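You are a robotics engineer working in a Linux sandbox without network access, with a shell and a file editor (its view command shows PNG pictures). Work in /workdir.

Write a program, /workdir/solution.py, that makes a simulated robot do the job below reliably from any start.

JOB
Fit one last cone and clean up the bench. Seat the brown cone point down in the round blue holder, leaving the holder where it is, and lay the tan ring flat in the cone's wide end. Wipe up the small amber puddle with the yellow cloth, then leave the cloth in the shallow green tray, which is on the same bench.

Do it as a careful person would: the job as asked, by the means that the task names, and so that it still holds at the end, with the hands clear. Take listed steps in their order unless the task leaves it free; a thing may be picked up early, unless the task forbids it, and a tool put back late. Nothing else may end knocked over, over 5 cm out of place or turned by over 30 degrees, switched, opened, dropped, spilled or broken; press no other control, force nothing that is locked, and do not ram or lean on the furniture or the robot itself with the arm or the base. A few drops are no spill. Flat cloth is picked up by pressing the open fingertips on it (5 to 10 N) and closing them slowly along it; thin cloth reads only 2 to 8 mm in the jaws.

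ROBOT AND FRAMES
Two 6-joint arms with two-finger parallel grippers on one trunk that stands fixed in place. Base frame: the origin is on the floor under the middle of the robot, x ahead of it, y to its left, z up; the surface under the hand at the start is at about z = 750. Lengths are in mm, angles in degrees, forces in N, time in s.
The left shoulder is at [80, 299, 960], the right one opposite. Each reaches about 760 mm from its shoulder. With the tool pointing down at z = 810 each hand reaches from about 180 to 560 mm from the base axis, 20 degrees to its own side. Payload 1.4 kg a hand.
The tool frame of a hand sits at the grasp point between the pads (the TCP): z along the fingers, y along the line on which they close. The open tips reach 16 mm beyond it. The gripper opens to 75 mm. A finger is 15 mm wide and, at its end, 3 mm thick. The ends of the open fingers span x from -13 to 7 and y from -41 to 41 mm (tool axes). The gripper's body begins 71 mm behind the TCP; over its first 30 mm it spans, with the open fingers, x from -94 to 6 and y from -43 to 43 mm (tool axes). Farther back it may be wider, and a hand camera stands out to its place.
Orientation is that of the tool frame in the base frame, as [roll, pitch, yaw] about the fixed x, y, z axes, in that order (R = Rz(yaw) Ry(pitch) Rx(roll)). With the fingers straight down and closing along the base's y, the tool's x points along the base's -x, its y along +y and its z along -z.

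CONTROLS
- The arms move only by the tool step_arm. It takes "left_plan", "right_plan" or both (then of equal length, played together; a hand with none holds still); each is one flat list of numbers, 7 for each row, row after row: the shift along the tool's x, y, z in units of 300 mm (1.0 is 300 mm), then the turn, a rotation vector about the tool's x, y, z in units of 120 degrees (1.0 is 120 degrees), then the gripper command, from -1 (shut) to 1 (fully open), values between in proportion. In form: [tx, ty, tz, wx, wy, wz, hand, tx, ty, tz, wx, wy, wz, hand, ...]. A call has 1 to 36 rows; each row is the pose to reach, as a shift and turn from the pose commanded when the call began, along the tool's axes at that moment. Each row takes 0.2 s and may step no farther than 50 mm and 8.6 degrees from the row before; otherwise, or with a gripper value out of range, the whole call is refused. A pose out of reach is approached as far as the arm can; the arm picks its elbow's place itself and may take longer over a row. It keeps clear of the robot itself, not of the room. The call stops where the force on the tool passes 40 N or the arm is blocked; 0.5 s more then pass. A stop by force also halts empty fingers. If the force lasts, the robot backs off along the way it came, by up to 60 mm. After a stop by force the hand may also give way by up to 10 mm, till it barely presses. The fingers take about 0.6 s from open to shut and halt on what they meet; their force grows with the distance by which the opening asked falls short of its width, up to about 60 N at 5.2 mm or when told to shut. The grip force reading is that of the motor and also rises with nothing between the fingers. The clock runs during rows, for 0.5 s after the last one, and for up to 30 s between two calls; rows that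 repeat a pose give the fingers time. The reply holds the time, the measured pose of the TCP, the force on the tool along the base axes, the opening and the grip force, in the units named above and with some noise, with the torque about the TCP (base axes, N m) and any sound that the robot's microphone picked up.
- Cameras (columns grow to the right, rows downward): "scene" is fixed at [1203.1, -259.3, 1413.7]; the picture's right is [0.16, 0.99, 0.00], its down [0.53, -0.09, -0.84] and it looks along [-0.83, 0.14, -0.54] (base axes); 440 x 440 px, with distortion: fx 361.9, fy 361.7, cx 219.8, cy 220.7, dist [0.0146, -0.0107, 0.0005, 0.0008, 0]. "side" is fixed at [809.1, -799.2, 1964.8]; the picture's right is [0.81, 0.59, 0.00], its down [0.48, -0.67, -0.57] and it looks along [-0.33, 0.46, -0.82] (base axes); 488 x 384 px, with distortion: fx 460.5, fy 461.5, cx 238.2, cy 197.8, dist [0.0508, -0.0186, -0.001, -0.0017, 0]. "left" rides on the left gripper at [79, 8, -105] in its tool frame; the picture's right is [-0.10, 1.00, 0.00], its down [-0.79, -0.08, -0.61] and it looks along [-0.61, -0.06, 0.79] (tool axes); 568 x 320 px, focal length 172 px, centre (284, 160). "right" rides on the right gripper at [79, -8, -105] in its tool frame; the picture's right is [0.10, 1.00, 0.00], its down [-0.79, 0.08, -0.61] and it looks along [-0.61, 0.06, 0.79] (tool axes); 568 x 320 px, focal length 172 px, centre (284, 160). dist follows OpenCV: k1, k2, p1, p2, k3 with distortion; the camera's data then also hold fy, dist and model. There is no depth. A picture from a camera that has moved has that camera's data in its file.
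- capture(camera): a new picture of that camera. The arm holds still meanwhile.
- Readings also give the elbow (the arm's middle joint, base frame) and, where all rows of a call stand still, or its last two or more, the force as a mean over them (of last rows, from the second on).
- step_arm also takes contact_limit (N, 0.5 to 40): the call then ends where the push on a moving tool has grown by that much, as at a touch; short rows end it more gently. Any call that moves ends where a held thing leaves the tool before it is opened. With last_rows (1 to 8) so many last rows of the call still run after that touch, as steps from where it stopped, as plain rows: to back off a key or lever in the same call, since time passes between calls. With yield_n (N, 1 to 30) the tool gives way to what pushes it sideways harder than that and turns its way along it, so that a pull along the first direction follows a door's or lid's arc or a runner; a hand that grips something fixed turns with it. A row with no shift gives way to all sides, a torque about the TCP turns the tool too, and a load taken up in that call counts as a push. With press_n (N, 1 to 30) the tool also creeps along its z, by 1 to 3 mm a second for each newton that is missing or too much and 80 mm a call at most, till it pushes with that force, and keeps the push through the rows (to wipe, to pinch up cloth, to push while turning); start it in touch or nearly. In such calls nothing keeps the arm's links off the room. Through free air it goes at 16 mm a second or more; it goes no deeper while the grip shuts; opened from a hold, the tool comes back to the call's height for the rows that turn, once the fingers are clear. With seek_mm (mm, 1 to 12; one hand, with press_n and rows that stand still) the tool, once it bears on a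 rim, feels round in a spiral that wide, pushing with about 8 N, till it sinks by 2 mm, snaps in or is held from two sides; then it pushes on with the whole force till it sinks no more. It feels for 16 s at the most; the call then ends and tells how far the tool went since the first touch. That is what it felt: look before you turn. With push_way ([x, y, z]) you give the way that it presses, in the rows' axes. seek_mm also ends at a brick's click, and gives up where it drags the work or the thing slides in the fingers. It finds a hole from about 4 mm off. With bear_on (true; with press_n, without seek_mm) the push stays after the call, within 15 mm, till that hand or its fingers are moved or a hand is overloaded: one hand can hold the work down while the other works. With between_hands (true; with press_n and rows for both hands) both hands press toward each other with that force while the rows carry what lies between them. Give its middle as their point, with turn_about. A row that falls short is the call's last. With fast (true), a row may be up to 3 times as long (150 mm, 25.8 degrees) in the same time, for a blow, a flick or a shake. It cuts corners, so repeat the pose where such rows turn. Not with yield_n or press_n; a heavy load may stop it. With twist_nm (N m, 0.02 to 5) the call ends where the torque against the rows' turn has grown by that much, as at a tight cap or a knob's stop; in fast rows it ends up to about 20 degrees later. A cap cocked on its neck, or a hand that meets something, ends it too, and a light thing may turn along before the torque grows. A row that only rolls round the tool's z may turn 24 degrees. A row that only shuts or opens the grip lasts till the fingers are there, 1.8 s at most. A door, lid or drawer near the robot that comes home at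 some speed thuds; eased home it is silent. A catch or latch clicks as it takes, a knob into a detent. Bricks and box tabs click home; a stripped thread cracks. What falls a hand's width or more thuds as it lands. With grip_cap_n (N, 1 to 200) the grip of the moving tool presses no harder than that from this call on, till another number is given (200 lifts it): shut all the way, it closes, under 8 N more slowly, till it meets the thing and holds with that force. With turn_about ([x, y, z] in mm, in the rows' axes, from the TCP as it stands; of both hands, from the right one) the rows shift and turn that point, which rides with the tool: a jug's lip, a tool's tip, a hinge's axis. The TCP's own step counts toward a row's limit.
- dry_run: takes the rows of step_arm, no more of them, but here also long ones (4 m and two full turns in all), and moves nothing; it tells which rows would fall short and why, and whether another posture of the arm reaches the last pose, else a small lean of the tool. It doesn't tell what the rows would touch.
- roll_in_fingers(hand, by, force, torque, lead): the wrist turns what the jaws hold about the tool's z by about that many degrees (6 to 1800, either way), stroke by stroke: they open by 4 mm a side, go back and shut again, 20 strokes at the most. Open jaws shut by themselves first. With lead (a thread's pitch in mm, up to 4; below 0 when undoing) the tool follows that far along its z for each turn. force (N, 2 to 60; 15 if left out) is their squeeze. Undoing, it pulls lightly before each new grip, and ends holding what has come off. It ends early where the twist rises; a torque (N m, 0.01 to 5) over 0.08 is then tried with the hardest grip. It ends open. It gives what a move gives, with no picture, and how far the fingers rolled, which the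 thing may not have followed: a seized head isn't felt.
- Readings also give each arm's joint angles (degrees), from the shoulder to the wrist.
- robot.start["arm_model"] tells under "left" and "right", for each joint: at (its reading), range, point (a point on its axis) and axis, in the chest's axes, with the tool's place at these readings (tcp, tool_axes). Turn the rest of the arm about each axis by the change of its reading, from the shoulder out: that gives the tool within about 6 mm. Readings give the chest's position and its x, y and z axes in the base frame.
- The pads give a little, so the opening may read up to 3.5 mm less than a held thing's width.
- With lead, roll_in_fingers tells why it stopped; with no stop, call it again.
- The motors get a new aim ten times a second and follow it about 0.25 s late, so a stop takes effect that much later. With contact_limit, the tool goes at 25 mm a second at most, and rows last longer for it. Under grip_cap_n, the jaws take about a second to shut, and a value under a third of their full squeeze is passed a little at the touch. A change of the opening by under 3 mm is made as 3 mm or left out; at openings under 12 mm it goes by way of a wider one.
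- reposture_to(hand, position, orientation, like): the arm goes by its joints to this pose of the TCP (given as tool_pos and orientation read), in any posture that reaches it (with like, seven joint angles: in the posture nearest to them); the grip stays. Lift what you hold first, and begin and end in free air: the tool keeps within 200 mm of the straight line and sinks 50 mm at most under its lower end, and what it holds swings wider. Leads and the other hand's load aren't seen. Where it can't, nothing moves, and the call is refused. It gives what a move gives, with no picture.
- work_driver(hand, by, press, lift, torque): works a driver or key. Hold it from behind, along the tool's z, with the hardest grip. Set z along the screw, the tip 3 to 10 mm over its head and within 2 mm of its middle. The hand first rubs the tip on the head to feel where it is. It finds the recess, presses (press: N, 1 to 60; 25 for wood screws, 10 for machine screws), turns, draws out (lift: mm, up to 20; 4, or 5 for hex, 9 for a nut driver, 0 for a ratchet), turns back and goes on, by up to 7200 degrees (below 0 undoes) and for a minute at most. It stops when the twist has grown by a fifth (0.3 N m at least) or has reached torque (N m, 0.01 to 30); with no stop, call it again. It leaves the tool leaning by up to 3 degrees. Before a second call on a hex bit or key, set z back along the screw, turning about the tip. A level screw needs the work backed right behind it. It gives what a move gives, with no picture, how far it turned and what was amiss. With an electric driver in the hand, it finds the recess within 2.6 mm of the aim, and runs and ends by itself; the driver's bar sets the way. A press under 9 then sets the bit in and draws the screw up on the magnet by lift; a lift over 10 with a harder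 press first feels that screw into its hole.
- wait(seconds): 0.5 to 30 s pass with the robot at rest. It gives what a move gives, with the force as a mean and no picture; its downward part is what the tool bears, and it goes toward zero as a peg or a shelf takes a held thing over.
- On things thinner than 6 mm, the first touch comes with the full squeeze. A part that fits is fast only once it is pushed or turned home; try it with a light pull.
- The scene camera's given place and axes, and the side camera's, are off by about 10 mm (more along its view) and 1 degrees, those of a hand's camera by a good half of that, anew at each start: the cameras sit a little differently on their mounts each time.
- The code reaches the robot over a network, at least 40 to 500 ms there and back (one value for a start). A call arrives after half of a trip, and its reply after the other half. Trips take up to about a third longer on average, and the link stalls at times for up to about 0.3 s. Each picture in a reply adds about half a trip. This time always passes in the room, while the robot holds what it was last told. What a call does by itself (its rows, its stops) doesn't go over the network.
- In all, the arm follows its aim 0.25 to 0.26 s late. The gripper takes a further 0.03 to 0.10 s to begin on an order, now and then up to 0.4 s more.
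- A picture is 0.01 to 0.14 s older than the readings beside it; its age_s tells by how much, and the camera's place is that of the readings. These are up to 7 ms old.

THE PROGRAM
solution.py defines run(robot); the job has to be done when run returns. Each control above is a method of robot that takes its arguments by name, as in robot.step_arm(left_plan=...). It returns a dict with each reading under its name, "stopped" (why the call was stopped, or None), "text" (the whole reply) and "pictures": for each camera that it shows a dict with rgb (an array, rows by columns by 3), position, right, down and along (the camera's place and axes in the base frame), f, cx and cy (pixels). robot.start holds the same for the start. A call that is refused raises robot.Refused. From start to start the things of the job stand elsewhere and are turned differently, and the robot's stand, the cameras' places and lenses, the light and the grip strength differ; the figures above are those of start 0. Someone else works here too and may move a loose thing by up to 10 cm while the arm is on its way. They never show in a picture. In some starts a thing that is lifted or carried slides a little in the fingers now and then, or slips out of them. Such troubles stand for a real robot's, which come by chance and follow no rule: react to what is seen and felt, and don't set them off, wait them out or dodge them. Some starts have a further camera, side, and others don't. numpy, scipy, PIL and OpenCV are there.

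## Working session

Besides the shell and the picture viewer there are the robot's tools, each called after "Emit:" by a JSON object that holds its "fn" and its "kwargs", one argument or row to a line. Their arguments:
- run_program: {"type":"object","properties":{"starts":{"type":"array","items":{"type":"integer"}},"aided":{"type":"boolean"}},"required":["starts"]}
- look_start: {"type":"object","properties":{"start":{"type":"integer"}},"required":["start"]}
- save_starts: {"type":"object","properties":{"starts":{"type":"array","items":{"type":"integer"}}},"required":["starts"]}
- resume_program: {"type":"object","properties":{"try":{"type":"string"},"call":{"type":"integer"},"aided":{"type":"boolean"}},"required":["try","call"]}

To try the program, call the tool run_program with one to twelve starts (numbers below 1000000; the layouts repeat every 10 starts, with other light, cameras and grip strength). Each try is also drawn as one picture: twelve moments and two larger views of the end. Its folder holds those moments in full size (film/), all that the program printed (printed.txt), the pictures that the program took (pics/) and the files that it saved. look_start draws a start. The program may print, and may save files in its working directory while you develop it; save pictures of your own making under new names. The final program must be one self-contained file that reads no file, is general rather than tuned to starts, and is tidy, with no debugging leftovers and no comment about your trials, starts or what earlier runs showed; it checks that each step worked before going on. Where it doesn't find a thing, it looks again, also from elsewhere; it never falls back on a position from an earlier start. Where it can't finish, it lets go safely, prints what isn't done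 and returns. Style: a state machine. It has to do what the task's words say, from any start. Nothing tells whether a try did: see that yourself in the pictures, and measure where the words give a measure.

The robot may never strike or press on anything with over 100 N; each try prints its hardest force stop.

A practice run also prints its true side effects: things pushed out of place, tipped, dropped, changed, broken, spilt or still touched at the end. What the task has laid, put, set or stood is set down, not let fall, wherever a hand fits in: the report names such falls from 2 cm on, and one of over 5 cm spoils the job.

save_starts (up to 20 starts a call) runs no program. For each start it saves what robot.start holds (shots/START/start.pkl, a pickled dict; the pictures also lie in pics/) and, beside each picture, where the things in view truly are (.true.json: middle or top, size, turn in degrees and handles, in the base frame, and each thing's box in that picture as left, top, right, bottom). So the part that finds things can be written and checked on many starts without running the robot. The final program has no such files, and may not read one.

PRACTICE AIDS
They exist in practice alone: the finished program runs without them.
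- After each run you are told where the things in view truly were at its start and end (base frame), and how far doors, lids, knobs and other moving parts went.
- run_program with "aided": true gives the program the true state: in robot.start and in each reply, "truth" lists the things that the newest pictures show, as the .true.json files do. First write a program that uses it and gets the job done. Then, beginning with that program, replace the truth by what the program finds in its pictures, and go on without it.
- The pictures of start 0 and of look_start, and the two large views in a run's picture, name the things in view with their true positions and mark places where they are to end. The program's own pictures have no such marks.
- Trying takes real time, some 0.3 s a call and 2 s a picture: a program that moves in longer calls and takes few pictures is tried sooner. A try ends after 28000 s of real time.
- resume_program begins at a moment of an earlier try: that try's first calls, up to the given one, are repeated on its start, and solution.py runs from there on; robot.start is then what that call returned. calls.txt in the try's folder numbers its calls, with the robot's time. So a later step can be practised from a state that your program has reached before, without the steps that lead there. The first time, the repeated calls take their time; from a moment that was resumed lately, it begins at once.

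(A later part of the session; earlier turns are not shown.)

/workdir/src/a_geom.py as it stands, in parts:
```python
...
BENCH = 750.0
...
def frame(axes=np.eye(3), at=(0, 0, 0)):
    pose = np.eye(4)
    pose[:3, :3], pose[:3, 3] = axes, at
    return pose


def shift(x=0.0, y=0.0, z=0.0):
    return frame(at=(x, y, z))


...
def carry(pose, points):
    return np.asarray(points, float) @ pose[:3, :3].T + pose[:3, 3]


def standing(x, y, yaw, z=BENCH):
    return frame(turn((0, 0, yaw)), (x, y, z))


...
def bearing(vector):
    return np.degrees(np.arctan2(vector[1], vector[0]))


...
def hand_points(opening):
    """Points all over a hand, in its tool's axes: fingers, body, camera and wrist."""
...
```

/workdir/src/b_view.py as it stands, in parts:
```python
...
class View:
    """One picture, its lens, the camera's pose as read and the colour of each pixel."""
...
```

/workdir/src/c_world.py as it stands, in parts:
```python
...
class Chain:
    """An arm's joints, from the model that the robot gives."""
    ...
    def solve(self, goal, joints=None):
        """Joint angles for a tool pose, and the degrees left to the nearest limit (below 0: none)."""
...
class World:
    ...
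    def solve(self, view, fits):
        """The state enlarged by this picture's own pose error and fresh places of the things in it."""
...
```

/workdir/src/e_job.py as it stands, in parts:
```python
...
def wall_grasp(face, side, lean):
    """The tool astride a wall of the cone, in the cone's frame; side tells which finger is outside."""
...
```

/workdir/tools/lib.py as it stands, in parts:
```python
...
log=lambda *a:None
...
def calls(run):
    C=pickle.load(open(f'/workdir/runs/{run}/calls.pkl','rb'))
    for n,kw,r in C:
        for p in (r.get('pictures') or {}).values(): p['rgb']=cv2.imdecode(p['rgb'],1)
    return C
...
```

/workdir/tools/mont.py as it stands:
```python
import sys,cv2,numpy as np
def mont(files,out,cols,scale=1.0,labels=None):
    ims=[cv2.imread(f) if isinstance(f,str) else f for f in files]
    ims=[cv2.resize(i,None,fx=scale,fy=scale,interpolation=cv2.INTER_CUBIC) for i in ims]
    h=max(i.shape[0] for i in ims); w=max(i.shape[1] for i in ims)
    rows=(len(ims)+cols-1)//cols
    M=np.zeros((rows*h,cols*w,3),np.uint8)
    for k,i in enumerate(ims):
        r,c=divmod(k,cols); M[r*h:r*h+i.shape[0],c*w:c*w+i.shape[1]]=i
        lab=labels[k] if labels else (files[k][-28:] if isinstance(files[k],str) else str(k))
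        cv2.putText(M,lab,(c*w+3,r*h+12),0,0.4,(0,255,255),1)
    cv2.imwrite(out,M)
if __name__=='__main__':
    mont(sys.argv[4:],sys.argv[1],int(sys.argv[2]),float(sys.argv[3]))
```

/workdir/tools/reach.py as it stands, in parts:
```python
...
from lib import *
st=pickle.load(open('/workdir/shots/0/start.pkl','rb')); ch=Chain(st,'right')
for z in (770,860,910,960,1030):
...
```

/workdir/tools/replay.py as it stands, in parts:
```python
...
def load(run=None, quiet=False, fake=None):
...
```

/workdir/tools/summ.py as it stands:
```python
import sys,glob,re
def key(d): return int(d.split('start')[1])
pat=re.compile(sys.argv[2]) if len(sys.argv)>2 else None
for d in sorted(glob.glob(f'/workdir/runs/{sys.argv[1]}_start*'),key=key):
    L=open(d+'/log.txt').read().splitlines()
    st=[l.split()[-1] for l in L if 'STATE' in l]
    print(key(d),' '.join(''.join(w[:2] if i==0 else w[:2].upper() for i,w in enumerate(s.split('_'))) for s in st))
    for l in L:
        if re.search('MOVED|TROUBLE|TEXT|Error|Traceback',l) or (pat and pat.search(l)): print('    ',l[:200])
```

Emit:
{"fn": "run_program", "kwargs": {
  "starts": [100,101,102,103,104,105,106,107,108,109,110,111]
}}

```text
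start 100: the program ran to its end; ended at 189 s after 101 calls; force stops 0; side effects: none; picture: runs/015_start100/film.png
truly, at the start (base frame, mm): brown cone middle [334.0, 251.0, 799.0], turned -32.0 degrees; blue cone holder top [450.0, 290.0, 755.0], turned -90.0 degrees; tan ring middle [324.0, 383.0, 758.0], turned 141.0 degrees; yellow wiping cloth middle [608.0, 50.0, 751.0], its own corners [[503.0, 148.0, 751.0], [507.0, -49.0, 751.0], [706.0, -45.0, 751.0], [701.0, 152.0, 752.0]], 100% lying open; green packing tray middle [404.0, -357.0, 775.0], turned 60.0 degrees; cone holder middle [450.0, 290.0, 776.0], turned -90.0 degrees; glue bottle middle [570.0, 450.0, 804.0], turned -80.0 degrees; glue bottle cap middle [710.0, 455.0, 845.0], turned -100.0 degrees
truly, at the end (base frame, mm): brown cone middle [450.0, 290.0, 804.0], turned -30.0 degrees; blue cone holder top [450.0, 290.0, 755.0], turned -90.0 degrees; tan ring middle [450.0, 289.0, 846.0], turned 90.0 degrees; yellow wiping cloth middle [387.0, -342.0, 766.0], its own corners [[423.0, -367.0, 755.0], [368.0, -367.0, 755.0], [424.0, -353.0, 757.0], [473.0, -362.0, 755.0]], 29% lying open; green packing tray middle [404.0, -357.0, 775.0], turned 60.0 degrees; cone holder middle [450.0, 290.0, 776.0], turned -90.0 degrees; glue bottle middle [570.0, 450.0, 804.0], turned -80.0 degrees; bench scale tare button middle [664.0, -205.0, 769.0], slid to -0.0 (shut 0.0, open 2.0)
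truly, parts that move: bench scale tare button slides from 0 (shut) to 2 (open) mm: -0 at the start, -0 to -0 on the way, -0 at the end
['cloth', 'cone', 'puddle', 'ring']

start 101: the program ran to its end; ended at 181 s after 102 calls; force stops 0; side effects: none; picture: runs/015_start101/film.png
truly, at the start (base frame, mm): brown cone middle [351.0, 191.0, 799.0], turned 154.0 degrees; blue cone holder top [500.0, 240.0, 755.0], turned -90.0 degrees; tan ring middle [448.0, 342.0, 758.0], turned -174.0 degrees; yellow wiping cloth middle [658.0, 0.0, 751.0], its own corners [[553.0, 98.0, 751.0], [557.0, -99.0, 751.0], [756.0, -95.0, 751.0], [751.0, 102.0, 752.0]], 100% lying open; green packing tray middle [413.0, -237.0, 775.0], turned 0.0 degrees; cone holder middle [500.0, 240.0, 776.0], turned -90.0 degrees; glue bottle middle [620.0, 400.0, 804.0], turned -80.0 degrees
truly, at the end (base frame, mm): brown cone middle [500.0, 239.0, 804.0], turned 149.0 degrees; blue cone holder top [500.0, 239.0, 755.0], turned -91.0 degrees; tan ring middle [500.0, 238.0, 846.0], turned 149.0 degrees; yellow wiping cloth middle [419.0, -271.0, 763.0], its own corners [[369.0, -195.0, 767.0], [364.0, -329.0, 755.0], [435.0, -332.0, 755.0], [488.0, -215.0, 756.0]], 37% lying open; green packing tray middle [413.0, -237.0, 775.0], turned 0.0 degrees; cone holder middle [500.0, 239.0, 776.0], turned -91.0 degrees; glue bottle middle [620.0, 400.0, 804.0], turned -80.0 degrees; bench scale tare button middle [714.0, -255.0, 769.0], slid to -0.0 (shut 0.0, open 2.0)
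truly, parts that move: bench scale tare button slides from 0 (shut) to 2 (open) mm: -0 at the start, -0 to -0 on the way, -0 at the end
['cloth', 'cone', 'puddle', 'ring']

start 102: the program ran to its end; ended at 176 s after 94 calls; force stops 0; side effects: none; picture: runs/015_start102/film.png
truly, at the start (base frame, mm): brown cone middle [354.0, 215.0, 799.0], turned 0.0 degrees; blue cone holder top [450.0, 290.0, 755.0], turned -90.0 degrees; tan ring middle [354.0, 403.0, 758.0], turned 1.0 degrees; yellow wiping cloth middle [608.0, 50.0, 751.0], its own corners [[503.0, 148.0, 751.0], [507.0, -49.0, 751.0], [706.0, -45.0, 751.0], [701.0, 152.0, 752.0]], 100% lying open; green packing tray middle [406.0, -289.0, 775.0], turned 99.0 degrees; cone holder middle [450.0, 290.0, 776.0], turned -90.0 degrees; glue bottle middle [570.0, 450.0, 804.0], turned -80.0 degrees
truly, at the end (base frame, mm): brown cone middle [450.0, 290.0, 804.0], turned -30.0 degrees; blue cone holder top [450.0, 290.0, 755.0], turned -90.0 degrees; tan ring middle [450.0, 290.0, 845.0], turned -30.0 degrees; yellow wiping cloth middle [377.0, -306.0, 766.0], its own corners [[326.0, -274.0, 756.0], [317.0, -362.0, 755.0], [442.0, -358.0, 758.0], [443.0, -296.0, 755.0]], 26% lying open; green packing tray middle [406.0, -289.0, 775.0], turned 99.0 degrees; cone holder middle [450.0, 290.0, 776.0], turned -90.0 degrees; glue bottle middle [570.0, 450.0, 804.0], turned -80.0 degrees; bench scale tare button middle [664.0, -205.0, 769.0], slid to -0.0 (shut 0.0, open 2.0)
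truly, parts that move: bench scale tare button slides from 0 (shut) to 2 (open) mm: -0 at the start, -0 to -0 on the way, -0 at the end
['cloth', 'cone', 'puddle', 'ring']

start 103: the program ran to its end; ended at 71 s after 47 calls; force stops 0; side effects: none; picture: runs/015_start103/film.png
truly, at the start (base frame, mm): brown cone middle [260.0, 190.0, 799.0], turned -90.0 degrees; blue cone holder top [400.0, 290.0, 755.0], turned -90.0 degrees; tan ring middle [300.0, 379.0, 758.0], turned 39.0 degrees; yellow wiping cloth middle [558.0, 50.0, 751.0], its own corners [[453.0, 148.0, 751.0], [457.0, -49.0, 751.0], [656.0, -45.0, 751.0], [651.0, 152.0, 752.0]], 100% lying open; green packing tray middle [372.0, -301.0, 775.0], turned 29.0 degrees; cone holder middle [400.0, 290.0, 776.0], turned -90.0 degrees; glue bottle middle [520.0, 450.0, 804.0], turned -80.0 degrees; glue bottle cap middle [660.0, 455.0, 845.0], turned -100.0 degrees; bench scale tare button middle [614.0, -205.0, 769.0], slid to -0.0 (shut 0.0, open 2.0)
truly, at the end (base frame, mm): brown cone middle [398.0, 288.0, 804.0], turned -89.0 degrees; blue cone holder top [398.0, 288.0, 755.0], turned -89.0 degrees; tan ring middle [398.0, 287.0, 846.0], turned -29.0 degrees; yellow wiping cloth middle [558.0, 50.0, 751.0], its own corners [[453.0, 148.0, 751.0], [457.0, -49.0, 751.0], [656.0, -45.0, 751.0], [651.0, 152.0, 752.0]], 100% lying open; green packing tray middle [372.0, -301.0, 775.0], turned 29.0 degrees; cone holder middle [398.0, 288.0, 776.0], turned -89.0 degrees; bench scale tare button middle [614.0, -205.0, 769.0], slid to -0.0 (shut 0.0, open 2.0); glue bottle middle [520.0, 450.0, 804.0], turned -80.0 degrees; bench scale middle [700.0, -150.0, 759.0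], turned -90.0 degrees
truly, parts that move: bench scale tare button slides from 0 (shut) to 2 (open) mm: -0 at the start, -0 to -0 on the way, -0 at the end
the right hand can't reach [482. -21. 900.]
['cone', 'ring']

start 104: the program ran to its end; ended at 152 s after 98 calls; force stops 0; side effects: none; picture: runs/015_start104/film.png
truly, at the start (base frame, mm): brown cone middle [329.0, 122.0, 799.0], turned 6.0 degrees; blue cone holder top [450.0, 190.0, 755.0], turned -90.0 degrees; tan ring middle [335.0, 227.0, 758.0], turned -113.0 degrees; yellow wiping cloth middle [608.0, -50.0, 751.0], its own corners [[503.0, 48.0, 751.0], [507.0, -149.0, 751.0], [706.0, -145.0, 751.0], [701.0, 52.0, 752.0]], 100% lying open; green packing tray middle [385.0, -405.0, 775.0], turned 84.0 degrees; cone holder middle [450.0, 190.0, 776.0], turned -90.0 degrees; glue bottle middle [570.0, 350.0, 804.0], turned -80.0 degrees
truly, at the end (base frame, mm): brown cone middle [450.0, 190.0, 804.0], turned 30.0 degrees; blue cone holder top [450.0, 190.0, 755.0], turned -90.0 degrees; tan ring middle [450.0, 189.0, 846.0], turned -150.0 degrees; yellow wiping cloth middle [360.0, -392.0, 765.0], its own corners [[443.0, -428.0, 755.0], [426.0, -357.0, 756.0], [275.0, -389.0, 755.0], [403.0, -451.0, 755.0]], 35% lying open; green packing tray middle [385.0, -405.0, 775.0], turned 84.0 degrees; cone holder middle [450.0, 190.0, 776.0], turned -90.0 degrees; glue bottle middle [570.0, 350.0, 804.0], turned -80.0 degrees; bench scale tare button middle [664.0, -305.0, 769.0], slid to -0.0 (shut 0.0, open 2.0)
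truly, parts that move: bench scale tare button slides from 0 (shut) to 2 (open) mm: -0 at the start, -0 to -0 on the way, -0 at the end
['cloth', 'cone', 'puddle', 'ring']

start 105: the program ran to its end; ended at 201 s after 99 calls; force stops 0; side effects: none; picture: runs/015_start105/film.png
truly, at the start (base frame, mm): brown cone middle [379.0, 177.0, 799.0], turned -106.0 degrees; blue cone holder top [500.0, 190.0, 755.0], turned -90.0 degrees; tan ring middle [430.0, 336.0, 758.0], turned -58.0 degrees; yellow wiping cloth middle [658.0, -50.0, 751.0], its own corners [[553.0, 48.0, 751.0], [557.0, -149.0, 751.0], [756.0, -145.0, 751.0], [751.0, 52.0, 752.0]], 100% lying open; green packing tray middle [468.0, -343.0, 775.0], turned 11.0 degrees; cone holder middle [500.0, 190.0, 776.0], turned -90.0 degrees; glue bottle middle [620.0, 350.0, 804.0], turned -80.0 degrees
truly, at the end (base frame, mm): brown cone middle [500.0, 190.0, 804.0], turned -90.0 degrees; blue cone holder top [500.0, 190.0, 755.0], turned -90.0 degrees; tan ring middle [500.0, 189.0, 845.0], turned -90.0 degrees; yellow wiping cloth middle [458.0, -307.0, 767.0], its own corners [[493.0, -359.0, 755.0], [423.0, -305.0, 755.0], [488.0, -368.0, 774.0], [524.0, -324.0, 755.0]], 25% lying open; green packing tray middle [468.0, -343.0, 775.0], turned 11.0 degrees; cone holder middle [500.0, 190.0, 776.0], turned -90.0 degrees; bench scale tare button middle [714.0, -305.0, 769.0], slid to -0.0 (shut 0.0, open 2.0); glue bottle middle [620.0, 350.0, 804.0], turned -80.0 degrees
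truly, parts that move: bench scale tare button slides from 0 (shut) to 2 (open) mm: -0 at the start, -0 to -0 on the way, -0 at the end
['cloth', 'cone', 'puddle', 'ring']

start 106: the program ran to its end; ended at 154 s after 93 calls; force stops 0; side effects: none; picture: runs/015_start106/film.png
truly, at the start (base frame, mm): brown cone middle [334.0, 109.0, 799.0], turned -73.0 degrees; blue cone holder top [450.0, 190.0, 755.0], turned -90.0 degrees; tan ring middle [392.0, 303.0, 758.0], turned 39.0 degrees; yellow wiping cloth middle [608.0, -50.0, 751.0], its own corners [[503.0, 48.0, 751.0], [507.0, -149.0, 751.0], [706.0, -145.0, 751.0], [701.0, 52.0, 752.0]], 100% lying open; green packing tray middle [383.0, -397.0, 775.0], turned 6.0 degrees; cone holder middle [450.0, 190.0, 776.0], turned -90.0 degrees; glue bottle middle [570.0, 350.0, 804.0], turned -80.0 degrees
truly, at the end (base frame, mm): brown cone middle [450.0, 190.0, 804.0], turned -90.0 degrees; blue cone holder top [450.0, 190.0, 755.0], turned -90.0 degrees; tan ring middle [450.0, 190.0, 845.0], turned -30.0 degrees; yellow wiping cloth middle [385.0, -358.0, 766.0], its own corners [[448.0, -380.0, 755.0], [435.0, -375.0, 755.0], [276.0, -369.0, 755.0], [461.0, -397.0, 769.0]], 34% lying open; green packing tray middle [383.0, -397.0, 775.0], turned 6.0 degrees; cone holder middle [450.0, 190.0, 776.0], turned -90.0 degrees; glue bottle middle [570.0, 350.0, 804.0], turned -80.0 degrees; bench scale tare button middle [664.0, -305.0, 769.0], slid to -0.0 (shut 0.0, open 2.0)
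truly, parts that move: bench scale tare button slides from 0 (shut) to 2 (open) mm: -0 at the start, -0 to -0 on the way, -0 at the end
['cloth', 'cone', 'puddle', 'ring']

start 107: the program ran to its end; ended at 174 s after 101 calls; force stops 0; side effects: none; picture: runs/015_start107/film.png
truly, at the start (base frame, mm): brown cone middle [331.0, 116.0, 799.0], turned -161.0 degrees; blue cone holder top [450.0, 190.0, 755.0], turned -90.0 degrees; tan ring middle [355.0, 244.0, 758.0], turned 157.0 degrees; yellow wiping cloth middle [608.0, -50.0, 751.0], its own corners [[503.0, 48.0, 751.0], [507.0, -149.0, 751.0], [706.0, -145.0, 751.0], [701.0, 52.0, 752.0]], 100% lying open; green packing tray middle [389.0, -353.0, 775.0], turned 36.0 degrees; cone holder middle [450.0, 190.0, 776.0], turned -90.0 degrees; glue bottle middle [570.0, 350.0, 804.0], turned -80.0 degrees
truly, at the end (base frame, mm): brown cone middle [450.0, 190.0, 804.0], turned -150.0 degrees; blue cone holder top [450.0, 190.0, 755.0], turned -90.0 degrees; tan ring middle [450.0, 189.0, 845.0], turned 150.0 degrees; yellow wiping cloth middle [357.0, -343.0, 765.0], its own corners [[428.0, -369.0, 758.0], [400.0, -376.0, 762.0], [356.0, -346.0, 755.0], [427.0, -370.0, 763.0]], 26% lying open; green packing tray middle [389.0, -353.0, 775.0], turned 36.0 degrees; cone holder middle [450.0, 190.0, 776.0], turned -90.0 degrees; glue bottle middle [570.0, 350.0, 804.0], turned -80.0 degrees; bench scale tare button middle [664.0, -305.0, 769.0], slid to -0.0 (shut 0.0, open 2.0)
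truly, parts that move: bench scale tare button slides from 0 (shut) to 2 (open) mm: -0 at the start, -0 to -0 on the way, -0 at the end
['cloth', 'cone', 'puddle', 'ring']

start 108: the program ran to its end; ended at 194 s after 106 calls; force stops 0; side effects: none; picture: runs/015_start108/film.png
truly, at the start (base frame, mm): brown cone middle [360.0, 190.0, 799.0], turned -90.0 degrees; blue cone holder top [500.0, 290.0, 755.0], turned -90.0 degrees; tan ring middle [413.0, 417.0, 758.0], turned 49.0 degrees; yellow wiping cloth middle [658.0, 50.0, 751.0], its own corners [[553.0, 148.0, 751.0], [557.0, -49.0, 751.0], [756.0, -45.0, 751.0], [751.0, 152.0, 752.0]], 100% lying open; green packing tray middle [433.0, -268.0, 775.0], turned 120.0 degrees; cone holder middle [500.0, 290.0, 776.0], turned -90.0 degrees; glue bottle middle [620.0, 450.0, 804.0], turned -80.0 degrees
truly, at the end (base frame, mm): brown cone middle [500.0, 290.0, 804.0], turned -90.0 degrees; blue cone holder top [500.0, 290.0, 755.0], turned -90.0 degrees; tan ring middle [500.0, 290.0, 845.0], turned 30.0 degrees; yellow wiping cloth middle [411.0, -268.0, 767.0], its own corners [[433.0, -265.0, 759.0], [332.0, -226.0, 755.0], [469.0, -314.0, 755.0], [499.0, -247.0, 759.0]], 33% lying open; green packing tray middle [433.0, -268.0, 775.0], turned 120.0 degrees; cone holder middle [500.0, 290.0, 776.0], turned -90.0 degrees; glue bottle middle [620.0, 450.0, 804.0], turned -80.0 degrees; bench scale tare button middle [714.0, -205.0, 769.0], slid to -0.0 (shut 0.0, open 2.0)
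truly, parts that move: bench scale tare button slides from 0 (shut) to 2 (open) mm: -0 at the start, -0 to -0 on the way, -0 at the end
['cloth', 'cone', 'puddle', 'ring']

start 109: the program ran to its end; ended at 171 s after 95 calls; force stops 0; side effects: none; picture: runs/015_start109/film.png
truly, at the start (base frame, mm): brown cone middle [340.0, 226.0, 799.0], turned -119.0 degrees; blue cone holder top [450.0, 290.0, 755.0], turned -90.0 degrees; tan ring middle [328.0, 368.0, 758.0], turned 137.0 degrees; yellow wiping cloth middle [608.0, 50.0, 751.0], its own corners [[503.0, 148.0, 751.0], [507.0, -49.0, 751.0], [706.0, -45.0, 751.0], [701.0, 152.0, 752.0]], 100% lying open; green packing tray middle [445.0, -311.0, 775.0], turned -151.0 degrees; cone holder middle [450.0, 290.0, 776.0], turned -90.0 degrees; glue bottle middle [570.0, 450.0, 804.0], turned -80.0 degrees
truly, at the end (base frame, mm): brown cone middle [450.0, 289.0, 804.0], turned -150.0 degrees; blue cone holder top [450.0, 290.0, 755.0], turned -90.0 degrees; tan ring middle [450.0, 290.0, 845.0], turned 90.0 degrees; yellow wiping cloth middle [442.0, -294.0, 765.0], its own corners [[450.0, -317.0, 758.0], [354.0, -331.0, 756.0], [503.0, -333.0, 755.0], [526.0, -302.0, 755.0]], 32% lying open; green packing tray middle [445.0, -311.0, 775.0], turned -151.0 degrees; cone holder middle [450.0, 290.0, 776.0], turned -90.0 degrees; bench scale tare button middle [664.0, -205.0, 769.0], slid to -0.0 (shut 0.0, open 2.0); glue bottle middle [570.0, 450.0, 804.0], turned -80.0 degrees
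truly, parts that move: bench scale tare button slides from 0 (shut) to 2 (open) mm: -0 at the start, -0 to -0 on the way, -0 at the end
['cloth', 'cone', 'puddle', 'ring']

start 110: the program ran to its end; ended at 83 s after 53 calls; force stops 0; side effects: none; picture: runs/015_start110/film.png
truly, at the start (base frame, mm): brown cone middle [334.0, 251.0, 799.0], turned -32.0 degrees; blue cone holder top [450.0, 290.0, 755.0], turned -90.0 degrees; tan ring middle [324.0, 383.0, 758.0], turned 141.0 degrees; yellow wiping cloth middle [608.0, 50.0, 751.0], its own corners [[503.0, 148.0, 751.0], [507.0, -49.0, 751.0], [706.0, -45.0, 751.0], [701.0, 152.0, 752.0]], 100% lying open; green packing tray middle [404.0, -357.0, 775.0], turned 60.0 degrees; cone holder middle [450.0, 290.0, 776.0], turned -90.0 degrees; glue bottle middle [570.0, 450.0, 804.0], turned -80.0 degrees
truly, at the end (base frame, mm): brown cone middle [450.0, 290.0, 804.0], turned -30.0 degrees; blue cone holder top [450.0, 290.0, 755.0], turned -90.0 degrees; tan ring middle [451.0, 290.0, 845.0], turned 90.0 degrees; yellow wiping cloth middle [608.0, 50.0, 751.0], its own corners [[503.0, 148.0, 751.0], [507.0, -49.0, 751.0], [706.0, -45.0, 751.0], [701.0, 152.0, 752.0]], 100% lying open; green packing tray middle [404.0, -357.0, 775.0], turned 60.0 degrees; cone holder middle [450.0, 290.0, 776.0], turned -90.0 degrees; glue bottle middle [570.0, 450.0, 804.0], turned -80.0 degrees
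truly, parts that move: bench scale tare button slides from 0 (shut) to 2 (open) mm: -0 at the start, -0 to -0 on the way, -0 at the end
the left hand can't reach [530. 113. 900.]
['cone', 'ring']

start 111: the program ran to its end; ended at 172 s after 98 calls; force stops 0; side effects: none; picture: runs/015_start111/film.png
truly, at the start (base frame, mm): brown cone middle [351.0, 191.0, 799.0], turned 154.0 degrees; blue cone holder top [500.0, 240.0, 755.0], turned -90.0 degrees; tan ring middle [448.0, 342.0, 758.0], turned -174.0 degrees; yellow wiping cloth middle [658.0, 0.0, 751.0], its own corners [[553.0, 98.0, 751.0], [557.0, -99.0, 751.0], [756.0, -95.0, 751.0], [751.0, 102.0, 752.0]], 100% lying open; green packing tray middle [413.0, -237.0, 775.0], turned 0.0 degrees; cone holder middle [500.0, 240.0, 776.0], turned -90.0 degrees
truly, at the end (base frame, mm): brown cone middle [500.0, 240.0, 804.0], turned 150.0 degrees; blue cone holder top [500.0, 240.0, 755.0], turned -90.0 degrees; tan ring middle [500.0, 240.0, 845.0], turned 150.0 degrees; yellow wiping cloth middle [414.0, -258.0, 764.0], its own corners [[364.0, -203.0, 758.0], [349.0, -235.0, 756.0], [421.0, -221.0, 756.0], [497.0, -234.0, 755.0]], 30% lying open; green packing tray middle [413.0, -237.0, 775.0], turned 0.0 degrees; cone holder middle [500.0, 240.0, 776.0], turned -90.0 degrees; glue bottle middle [620.0, 400.0, 804.0], turned -80.0 degrees; bench scale tare button middle [714.0, -255.0, 769.0], slid to -0.0 (shut 0.0, open 2.0)
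truly, parts that move: bench scale tare button slides from 0 (shut) to 2 (open) mm: -0 at the start, -0 to -0 on the way, -0 at the end
['cloth', 'cone', 'puddle', 'ring']
```

```bash
cd /workdir && python3 tools/summ.py 015 '\] laid'; tail -8 runs/015_start103/log.txt | cut -c1-200;  tail -8 runs/015_start110/log.txt | cut -c1-200; grep -h -E "held (cone|ring)" runs/015_start*/log.txt | awk '{m=0; for(i=9;i<=14;i++){v=$i; gsub(/[][]/,"",v); v=v<0?-v:v+0; if(v>m)m=v}; if(m>4 && $7>40) print}' | cut -c1-150
```

```text
100 be taCO seCO chCO taRI laRI chRI taCL taCL wi chWI stCL chCL
     [42 66] laid 0.98 0.92 89 [1.2 -0.3 0.3 0.1 -0.9 119.7] 0.77
101 be taCO seCO chCO taRI laRI chRI taCL taCL wi chWI stCL chCL
     [44 69] laid 0.97 0.89 87 [-1.6 1.8 4.3 0.5 -1.7 120.1] 1.47
102 be taCO seCO chCO taRI laRI chRI taCL taCL wi chWI stCL chCL
     [37 58] laid 0.99 0.89 93 [0.4 -0.1 0.7 -0.0 -0.5 -0.4] 0.54
103 be taCO seCO chCO taRI laRI chRI taCL
     [40 62] laid 0.98 0.94 91 [-2.1 -2.3 4.9 1.2 0.6 1.5] 1.33
     [44 67] TROUBLE the right hand can't reach [482. -21. 900.]
104 be taCO seCO chCO taRI laRI chRI taCL taCL wi chWI stCL chCL
     [43 62] laid 0.98 0.9 88 [-2.1 -1.5 4.0 0.5 1.9 -119.7] 1.62
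105 be taCO seCO chCO taRI laRI chRI taCL taCL wi chWI stCL chCL
     [44 71] laid 0.98 0.93 91 [-2.8 1.3 4.7 2.1 0.3 -119.8] 1.74
     [89 185] MOVED? tray [1460.0 278.2 -88.4] 0.43
106 be taCO seCO chCO taRI laRI chRI taCL taCL wi chWI stCL chCL
     [0 0] MOVED? tray [-31.9 83.5 -2.3] 0.42
     [38 56] laid 0.99 0.93 95 [0.4 -1.1 1.2 -0.1 -0.3 -59.9] 0.3
107 be taCO seCO chCO taRI laRI chRI taCL taCL wi chWI stCL chCL
     [45 65] laid 0.99 0.93 91 [-0.6 0.8 2.9 -0.5 -0.2 120.3] 0.44
108 be taCO seCO chCO taRI laRI chRI taCL taCL wi chWI stCL chCL
     [49 74] laid 0.98 0.91 100 [0.3 -0.3 0.7 -0.0 0.6 -0.1] 0.63
109 be taCO seCO chCO taRI laRI chRI taCL taCL wi chWI stCL chCL
     [38 60] laid 0.99 0.9 95 [0.8 -1.1 0.9 -0.4 0.2 59.1] 0.41
110 be taCO seCO chCO taRI laRI chRI taCL
     [45 71] laid 0.99 0.91 94 [1.0 -0.5 0.6 0.0 1.0 60.1] 0.94
     [50 82] TROUBLE the left hand can't reach [530. 113. 900.]
111 be taCO seCO chCO taRI laRI chRI taCL taCL wi chWI stCL chCL
     [39 57] laid 0.99 0.89 88 [-0.2 0.2 2.4 -0.2 0.2 120.2] 0.24
[43 67] cloth right 37544 [559.1 50.3]
[43 67]    TRUE
[44 67] survey scene holder:(0.96 0.55 True) tray:(0.99 0.99 True) (tray [372.9 -301.1 28.8]) (holder [399.5 291.3 -28.9])
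[44 67] cloth scene 39512 [558.5 51.0]
[44 67]    TRUE
[44 67] pinch right [502.0 -8.0] 10 0 middle [558.5 51.0]
[44 67] TROUBLE the right hand can't reach [482. -21. 900.]
[47 67]    TRUE
[48 76]    TRUE
[49 76] survey scene holder:(0.93 0.55 True) tray:(0.97 0.99 True) (tray [410.5 -362.1 60.2]) (holder [454.5 285.5 29.7])
[49 76] cloth scene 39632 [612.9 45.4]
[49 76]    TRUE
[49 76] pinch left [552.0 104.0] 10 0 middle [612.9 45.4]
[50 82] move right [260.0 -330.0 990.0] off [-1.2 0.9 0.0 -0.2 -0.8 -0.3] F [3.3 0.7 3.1] w 75 el 106.7 
[50 82] TROUBLE the left hand can't reach [530. 113. 900.]
[53 82]    TRUE
[19 28] held cone 0.94 0.74 42 change [6.0 -0.3 -1.5 -0.5 -3.9 -1.9] at [459.4 192.2 767.9] 3.85 28.52
[34 50] held ring 0.64 0.25 51 change [0.1 1.5 0.5 -1.9 -4.4 2.4] at [281.1 218.2 876.5] 5.23 -109.75
[21 34] held cone 0.92 0.75 65 change [4.3 0.4 -0.8 -0.4 -2.3 0.6] at [510.3 192.9 769.9] 2.6 29.7
[22 32] held cone 0.89 0.77 58 change [4.2 -0.7 -0.5 -0.4 -2.1 0.9] at [447.0 194.2 768.1] 1.75 31.24
[22 33] held cone 0.94 0.76 73 change [5.4 -0.3 -1.0 -0.2 -2.6 -0.2] at [497.3 289.5 769.1] 2.94 32.69
[15 23] held cone 0.88 0.72 57 change [2.6 -6.8 1.3 -4.2 -1.7 -3.2] at [505.1 233.1 770.3] 4.29 28.44
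[29 43] held ring 0.61 0.31 61 change [-1.9 1.0 -0.1 -1.6 -2.1 -4.5] at [390.3 332.1 872.7] 2.66 -178.37
```

```bash
cd /workdir && for d in runs/014_start* runs/015_start*; do echo -n "${d#*start} "; grep -E "\] cloth scene|\] pinch|grip (left|right) 0 |wiped" $d/log.txt | sed -E 's/^\[[0-9 ]*\] //; s/ F \[.*//; s/middle.*//; s/cloth scene/C/; s/grip (left|right) 0 ->/g/; s/wiped ([0-9.]*).*/w \1/' | tail -n +2 | tr '\n' '|'; echo; done | cut -c1-210; cat runs/015_start100/calls.txt | head -5; cat runs/015_start100/printed.txt
```

```text
11 C 39564 [651.5 -1.4]|pinch left [592.0 60.0] 28 0 |g 2 54.4|C 31532 [472.3 51.1]|pinch right [472.0 52.0] 16 0 |g 2.2 60.4|w 2|
12 C 39816 [600.6 50.2]|pinch left [540.0 110.0] 16 0 |g 2.1 48.7|C 31732 [416.8 94.8]|pinch right [416.0 94.0] 16 0 |g 2.5 47.8|w 2.5|
13 C 39540 [552.9 47.2]|pinch right [496.0 -12.0] 10 0 |g 6.8 5.7|C 20280 [372.3 104.1]|pinch right [372.0 104.0] 10 0 |g 2.5 50.4|w 2.5|
14 C 39640 [611.0 -57.5]|pinch right [554.0 -116.0] 16 0 |g 2 59.1|C 24052 [424.3 -23.9]|pinch right [424.0 -24.0] 10 0 |g 3.4 59.2|w 3.4|
15 C 39668 [664.3 -54.9]|pinch right [608.0 -114.0] 28 -40 |g 2.2 56.3|C 23152 [459.3 -0.4]|pinch right [460.0 0.0] 10 0 |g 2.4 55.9|w 2.4|
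16 C 35832 [596.8 -51.1]|pinch right [550.0 -110.0] 16 0 |g 2.4 55|C 22216 [426.3 -14.8]|pinch right [444.0 2.0] 10 0 |g 2.6 52.6|w 2.6|
17 C 39692 [601.4 -45.1]|pinch right [544.0 -104.0] 10 0 |g 2.2 44.6|C 23808 [418.4 -6.6]|pinch right [418.0 -6.0] 10 0 |g 2.7 50.2|w 2.7|
18 C 39580 [657.6 49.3]|pinch left [598.0 110.0] 22 0 |g 2.2 57.9|C 33448 [472.8 106.8]|pinch right [472.0 106.0] 22 0 |g 2.2 58.5|w 2.2|
19 C 39320 [604.7 49.2]|pinch left [546.0 110.0] 16 0 |g 2.1 51.8|C 31752 [422.9 98.2]|pinch right [422.0 98.0] 16 0 |g 2.7 52.4|w 2.7|
20 C 39324 [617.9 44.1]|pinch left [558.0 104.0] 16 0 |g 2.1 60.1|C 29792 [440.0 91.1]|pinch right [440.0 92.0] 16 0 |g 2.2 59.6|w 2.2|
21 C 39592 [654.9 -1.7]|pinch left [594.0 58.0] 28 0 |g 2.1 60.4|C 31408 [471.1 50.6]|pinch right [472.0 50.0] 16 0 |g 1.9 59.9|w 1.9|
22 C 39420 [607.8 48.2]|pinch left [548.0 108.0] 16 0 |g 2.1 53.2|C 27656 [424.1 90.4]|pinch right [424.0 90.0] 16 0 |g 1.9 53.5|w 1.9|
100 C 39552 [609.3 50.3]|pinch left [548.0 110.0] 10 0 |g 2.1 60.1|C 32420 [430.8 107.0]|pinch right [430.0 108.0] 22 0 |g 2.5 60.1|w 2.5|
101 C 39644 [654.9 -2.7]|pinch left [594.0 58.0] 28 0 |g 1.9 59.8|C 29972 [466.4 43.7]|pinch right [466.0 44.0] 16 0 |g 3 60.3|w 3|
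102 C 39376 [602.9 45.2]|pinch left [542.0 106.0] 16 0 |g 2.2 44.7|C 27796 [416.6 90.2]|pinch right [416.0 90.0] 16 0 |g 7.2 6|w 2.9|
103 C 39512 [558.5 51.0]|pinch right [502.0 -8.0] 10 0 |
104 C 39720 [611.3 -51.4]|pinch right [554.0 -110.0] 16 0 |g 2.1 51.1|C 25552 [418.9 -21.2]|pinch right [418.0 -22.0] 10 0 |g 2.1 56.5|w 2.1|
105 C 39588 [662.1 -51.0]|pinch right [604.0 -110.0] 34 -40 |g 2.2 56.4|C 21928 [456.9 27.4]|pinch right [456.0 28.0] 10 0 |g 7.6 5.9|w 2.9|
106 C 39704 [603.1 -51.6]|pinch right [546.0 -110.0] 16 0 |g 2.3 39.1|C 24164 [408.2 -5.9]|pinch right [408.0 -6.0] 10 0 |g 2.3 54.6|w 2.3|
107 C 39660 [602.4 -47.7]|pinch right [544.0 -106.0] 10 0 |g 6.4 6.4|C 22120 [422.6 -13.7]|pinch right [436.0 10.0] 10 0 |g 2.8 59.9|w 2.8|
108 C 39428 [651.7 46.8]|pinch left [592.0 106.0] 22 0 |g 2.2 46.6|C 29604 [468.4 89.6]|pinch right [468.0 90.0] 22 0 |g 1.9 57.8|w 1.9|
109 C 39612 [609.1 49.6]|pinch left [548.0 110.0] 16 0 |g 2.1 46.2|C 32696 [428.3 101.7]|pinch right [428.0 102.0] 16 0 |g 2.3 52|w 2.3|
110 C 39632 [612.9 45.4]|pinch left [552.0 104.0] 10 0 |
111 C 28148 [629.6 0.6]|pinch left [598.0 58.0] 28 0 |g 1.9 60.2|C 30640 [487.8 42.7]|pinch right [488.0 42.0] 22 0 |g 5.5 6.2|w 2.2|
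1 4.2 s step_arm
2 7.1 s step_arm
3 7.3 s capture
4 9.5 s step_arm
5 9.7 s capture
['cloth', 'cone', 'puddle', 'ring']
```

```bash
cd /workdir && cat > /tmp/r4.py <<'E'
exec(open('/workdir/tools/lib.py').read())
exec(open('/workdir/src/d_arm.py').read()); exec(open('/workdir/src/e_job.py').read())
S=pickle.load(open('/workdir/shots/0/start.pkl','rb')); ch=Chain(S,'left'); print(ch.limits, ch.axes, ch.rest)
LYING=frame(np.c_[(0,-1,0),(0.32,0,-0.947),(0.947,0,0.32)],(-60,0,1.7))
for p in ((280,150),(350,220),(420,150),(400,350),(520,200)):
    row=[]
    out=bearing(np.subtract(p,ch.shoulder[:2]))
    for rel in range(-180,180,20):
        place=standing(*p,out+180+rel)@LYING; best=(-99,)
        for face in (210,270,330):
            for side in(1,-1):
                for lean in (-15,0,15,25):
                    t=place@wall_grasp(face,side,lean)
                    if carry(t,hand_points(32))[:,2].min()<BENCH+5: continue
                    r=min(ch.solve(x)[1] for x in (t,t@shift(z=-60),shift(z=110)@t))
                    best=max(best,(r,face,side,lean))
        row.append(f'{rel}:{best[0]:.0f}'+(f'/{best[1]}{"+-"[best[2]<0]}{best[3]}' if best[0]>5 else ''))
    print(p,' '.join(row))
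E
python3 /tmp/r4.py; grep -n "MOVED" -B1 -A2 runs/014_start19/log.txt | cut -c1-160; grep "cloth scene" runs/015_start111/log.txt; sed -n '45,48p' runs/015_start111/calls.txt; ls runs/015_start111/pics/*scene.png runs/014_start19/pics/*right.png | tr '\n' ' '
```

```text
[[-148.  173.]
 [ -88.  118.]
 [   2.  175.]
 [ -88.   88.]
 [   2.  178.]
 [-118.  118.]] [[ 0.    0.   -1.  ]
 [ 0.05  1.    0.  ]
 [ 0.05  1.    0.  ]
 [ 0.05  1.    0.  ]
 [ 1.   -0.05 -0.  ]
 [ 0.   -0.    1.  ]] [  3.04  -3.52 105.59  77.99  90.06   3.05]
(280, 150) -180:-99 -160:-71 -140:-26 -120:4 -100:24/270-25 -80:34/270-15 -60:36/330-25 -40:34/270--15 -20:18/270--15 0:-2 20:18/270+-15 40:34/270+-15 60:36/210+25 80:34/270+15 100:24/270+25 120:4 140:-26 160:-71
(350, 220) -180:-99 -160:-99 -140:-57 -120:1 -100:26/270-25 -80:34/270-15 -60:37/330-25 -40:34/270--15 -20:23/270--15 0:3 20:23/270+-15 40:34/270+-15 60:37/210+25 80:34/270+15 100:26/270+25 120:1 140:-57 160:-99
(420, 150) -180:-99 -160:-99 -140:-99 -120:-55 -100:27/270-25 -80:34/270-15 -60:41/210--15 -40:39/270-0 -20:38/270--15 0:17/270+-15 20:38/270+-15 40:39/270+0 60:41/330+-15 80:34/270+15 100:27/270+25 120:-55 140:-99 160:-99
(400, 350) -180:-99 -160:-99 -140:-99 -120:-13 -100:27/270-25 -80:34/270-15 -60:38/330-25 -40:38/330-25 -20:31/270--15 0:8/270+-15 20:31/270+-15 40:38/210+25 60:38/210+25 80:34/270+15 100:27/270+25 120:-13 140:-99 160:-99
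(520, 200) -180:-99 -160:-99 -140:-99 -120:-83 -100:18/270-25 -80:34/270-25 -60:46/270-25 -40:44/210--15 -20:46/330+-15 0:35/330+-15 20:46/210--15 40:44/330+-15 60:46/270+25 80:34/270+25 100:18/270+25 120:-83 140:-99 160:-99
74-[44 76] move right [400.0 -120.0 980.0] off [-0.4 3.0 1.5 0.2 0.0 -0.1] F [-5.0 -3.5 -1.7] w 75 el 69.7 
75:[45 76] MOVED? tray [84.7 47.4 -0.2] 0.71
76-[45 76] survey right holder:(0.95 0.64 True) tray:(0.67 0.71 True) (tray [525.4 -263.7 28.2]) (holder [448.4 291.6 -30.7])
77-[45 76] cloth right 36892 [603.5 45.6]
78-[45 76]    TRUE (yellow wiping cloth (608 50 751) None None None 752)
79:[46 76] MOVED? tray [-85.0 -47.4 0.1] 0.98
80-[46 76] survey scene holder:(0.94 0.53 True) tray:(0.97 0.98 True) (tray [440.1 -311.6 28.2]) (holder [448.4 291.0 -30.7])
81-[46 76] cloth scene 39320 [604.7 49.2]
[43 62] cloth scene 28148 [629.6 0.6]
[65 111] cloth scene 30640 [487.8 42.7]
45 74.8 s step_arm
46 74.9 s capture
47 77.4 s step_arm
48 77.5 s capture
runs/014_start19/pics/000_right.png runs/014_start19/pics/057_right.png runs/014_start19/pics/083_right.png runs/014_start19/pics/086_right.png runs/014_start19/pics/088_right.png runs/014_start19/pics/095_right.png runs/014_start19/pics/100_right.png runs/014_start19/pics/106_right.png runs/014_start19/pics/110_right.png runs/014_start19/pics/119_right.png runs/015_start111/pics/000_scene.png runs/015_start111/pics/052_scene.png runs/015_start111/pics/069_scene.png runs/015_start111/pics/080_scene.png runs/015_start111/pics/092_scene.png runs/015_start111/pics/098_scene.png runs/015_start111/pics/103_scene.png runs/015_start111/pics/107_scene.png runs/015_start111/pics/110_scene.png runs/015_start111/pics/116_scene.png 
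```

```bash
cd /workdir && python3 - <<'E'
exec(open('/workdir/tools/lib.py').read())
sys.path.insert(0,'tools')
from mont import mont
im=cv2.imread('runs/015_start111/pics/052_scene.png')
import json
p=json.load(open('runs/015_start111/pics/052_scene.json')); 
C=calls('015_start111'); v=View('scene',C[43][2]['pictures']['scene'])
m=im.copy(); m[v.masks['cloth']]=(255,0,255)
mont([im[100:440,40:440],m[100:440,40:440],'runs/014_start19/pics/057_right.png'],'view/m.png',2,1.3)
ys,xs=np.nonzero(v.masks['cloth']); print(len(ys))
logs=np.log(cv2.GaussianBlur(C[43][2]['pictures']['scene']['rgb'].astype(np.float32),(0,0),1)+6)
cx=int(np.median(xs))
for y in range(ys.min()-14,ys.max(),4): print(y,C[43][2]['pictures']['scene']['rgb'][y,cx],v.masks['cloth'][y,cx],v.masks['puddle'][y,cx],v.bare[y,cx])
E
```

```text
5118
274 [34 50 33] False False False
278 [43 45 38] False False False
282 [65 67 60] False False False
286 [140 146 133] False False True
290 [165 170 125] False False True
294 [161 157  46] True False False
298 [166 162  42] True False False
302 [173 168  50] True False False
306 [166 161  37] True False False
310 [168 165  42] True False False
314 [171 166  43] True False False
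318 [174 170  42] True False False
322 [175 170  41] True False False
326 [178 175  45] True False False
330 [173 172  42] True False False
334 [165 162  33] True False False
338 [175 171  44] True False False
342 [170 166  37] True False False
346 [173 166  37] True False False
350 [170 167  37] True False False
354 [161 158  30] True False False
358 [170 165  37] True False False
362 [170 166  36] True False False
366 [169 166  39] True False False
370 [168 163  38] True False False
374 [168 166  41] True False False
378 [154 155  87] True False False
382 [170 171 159] False False True
386 [179 181 167] False False True
```

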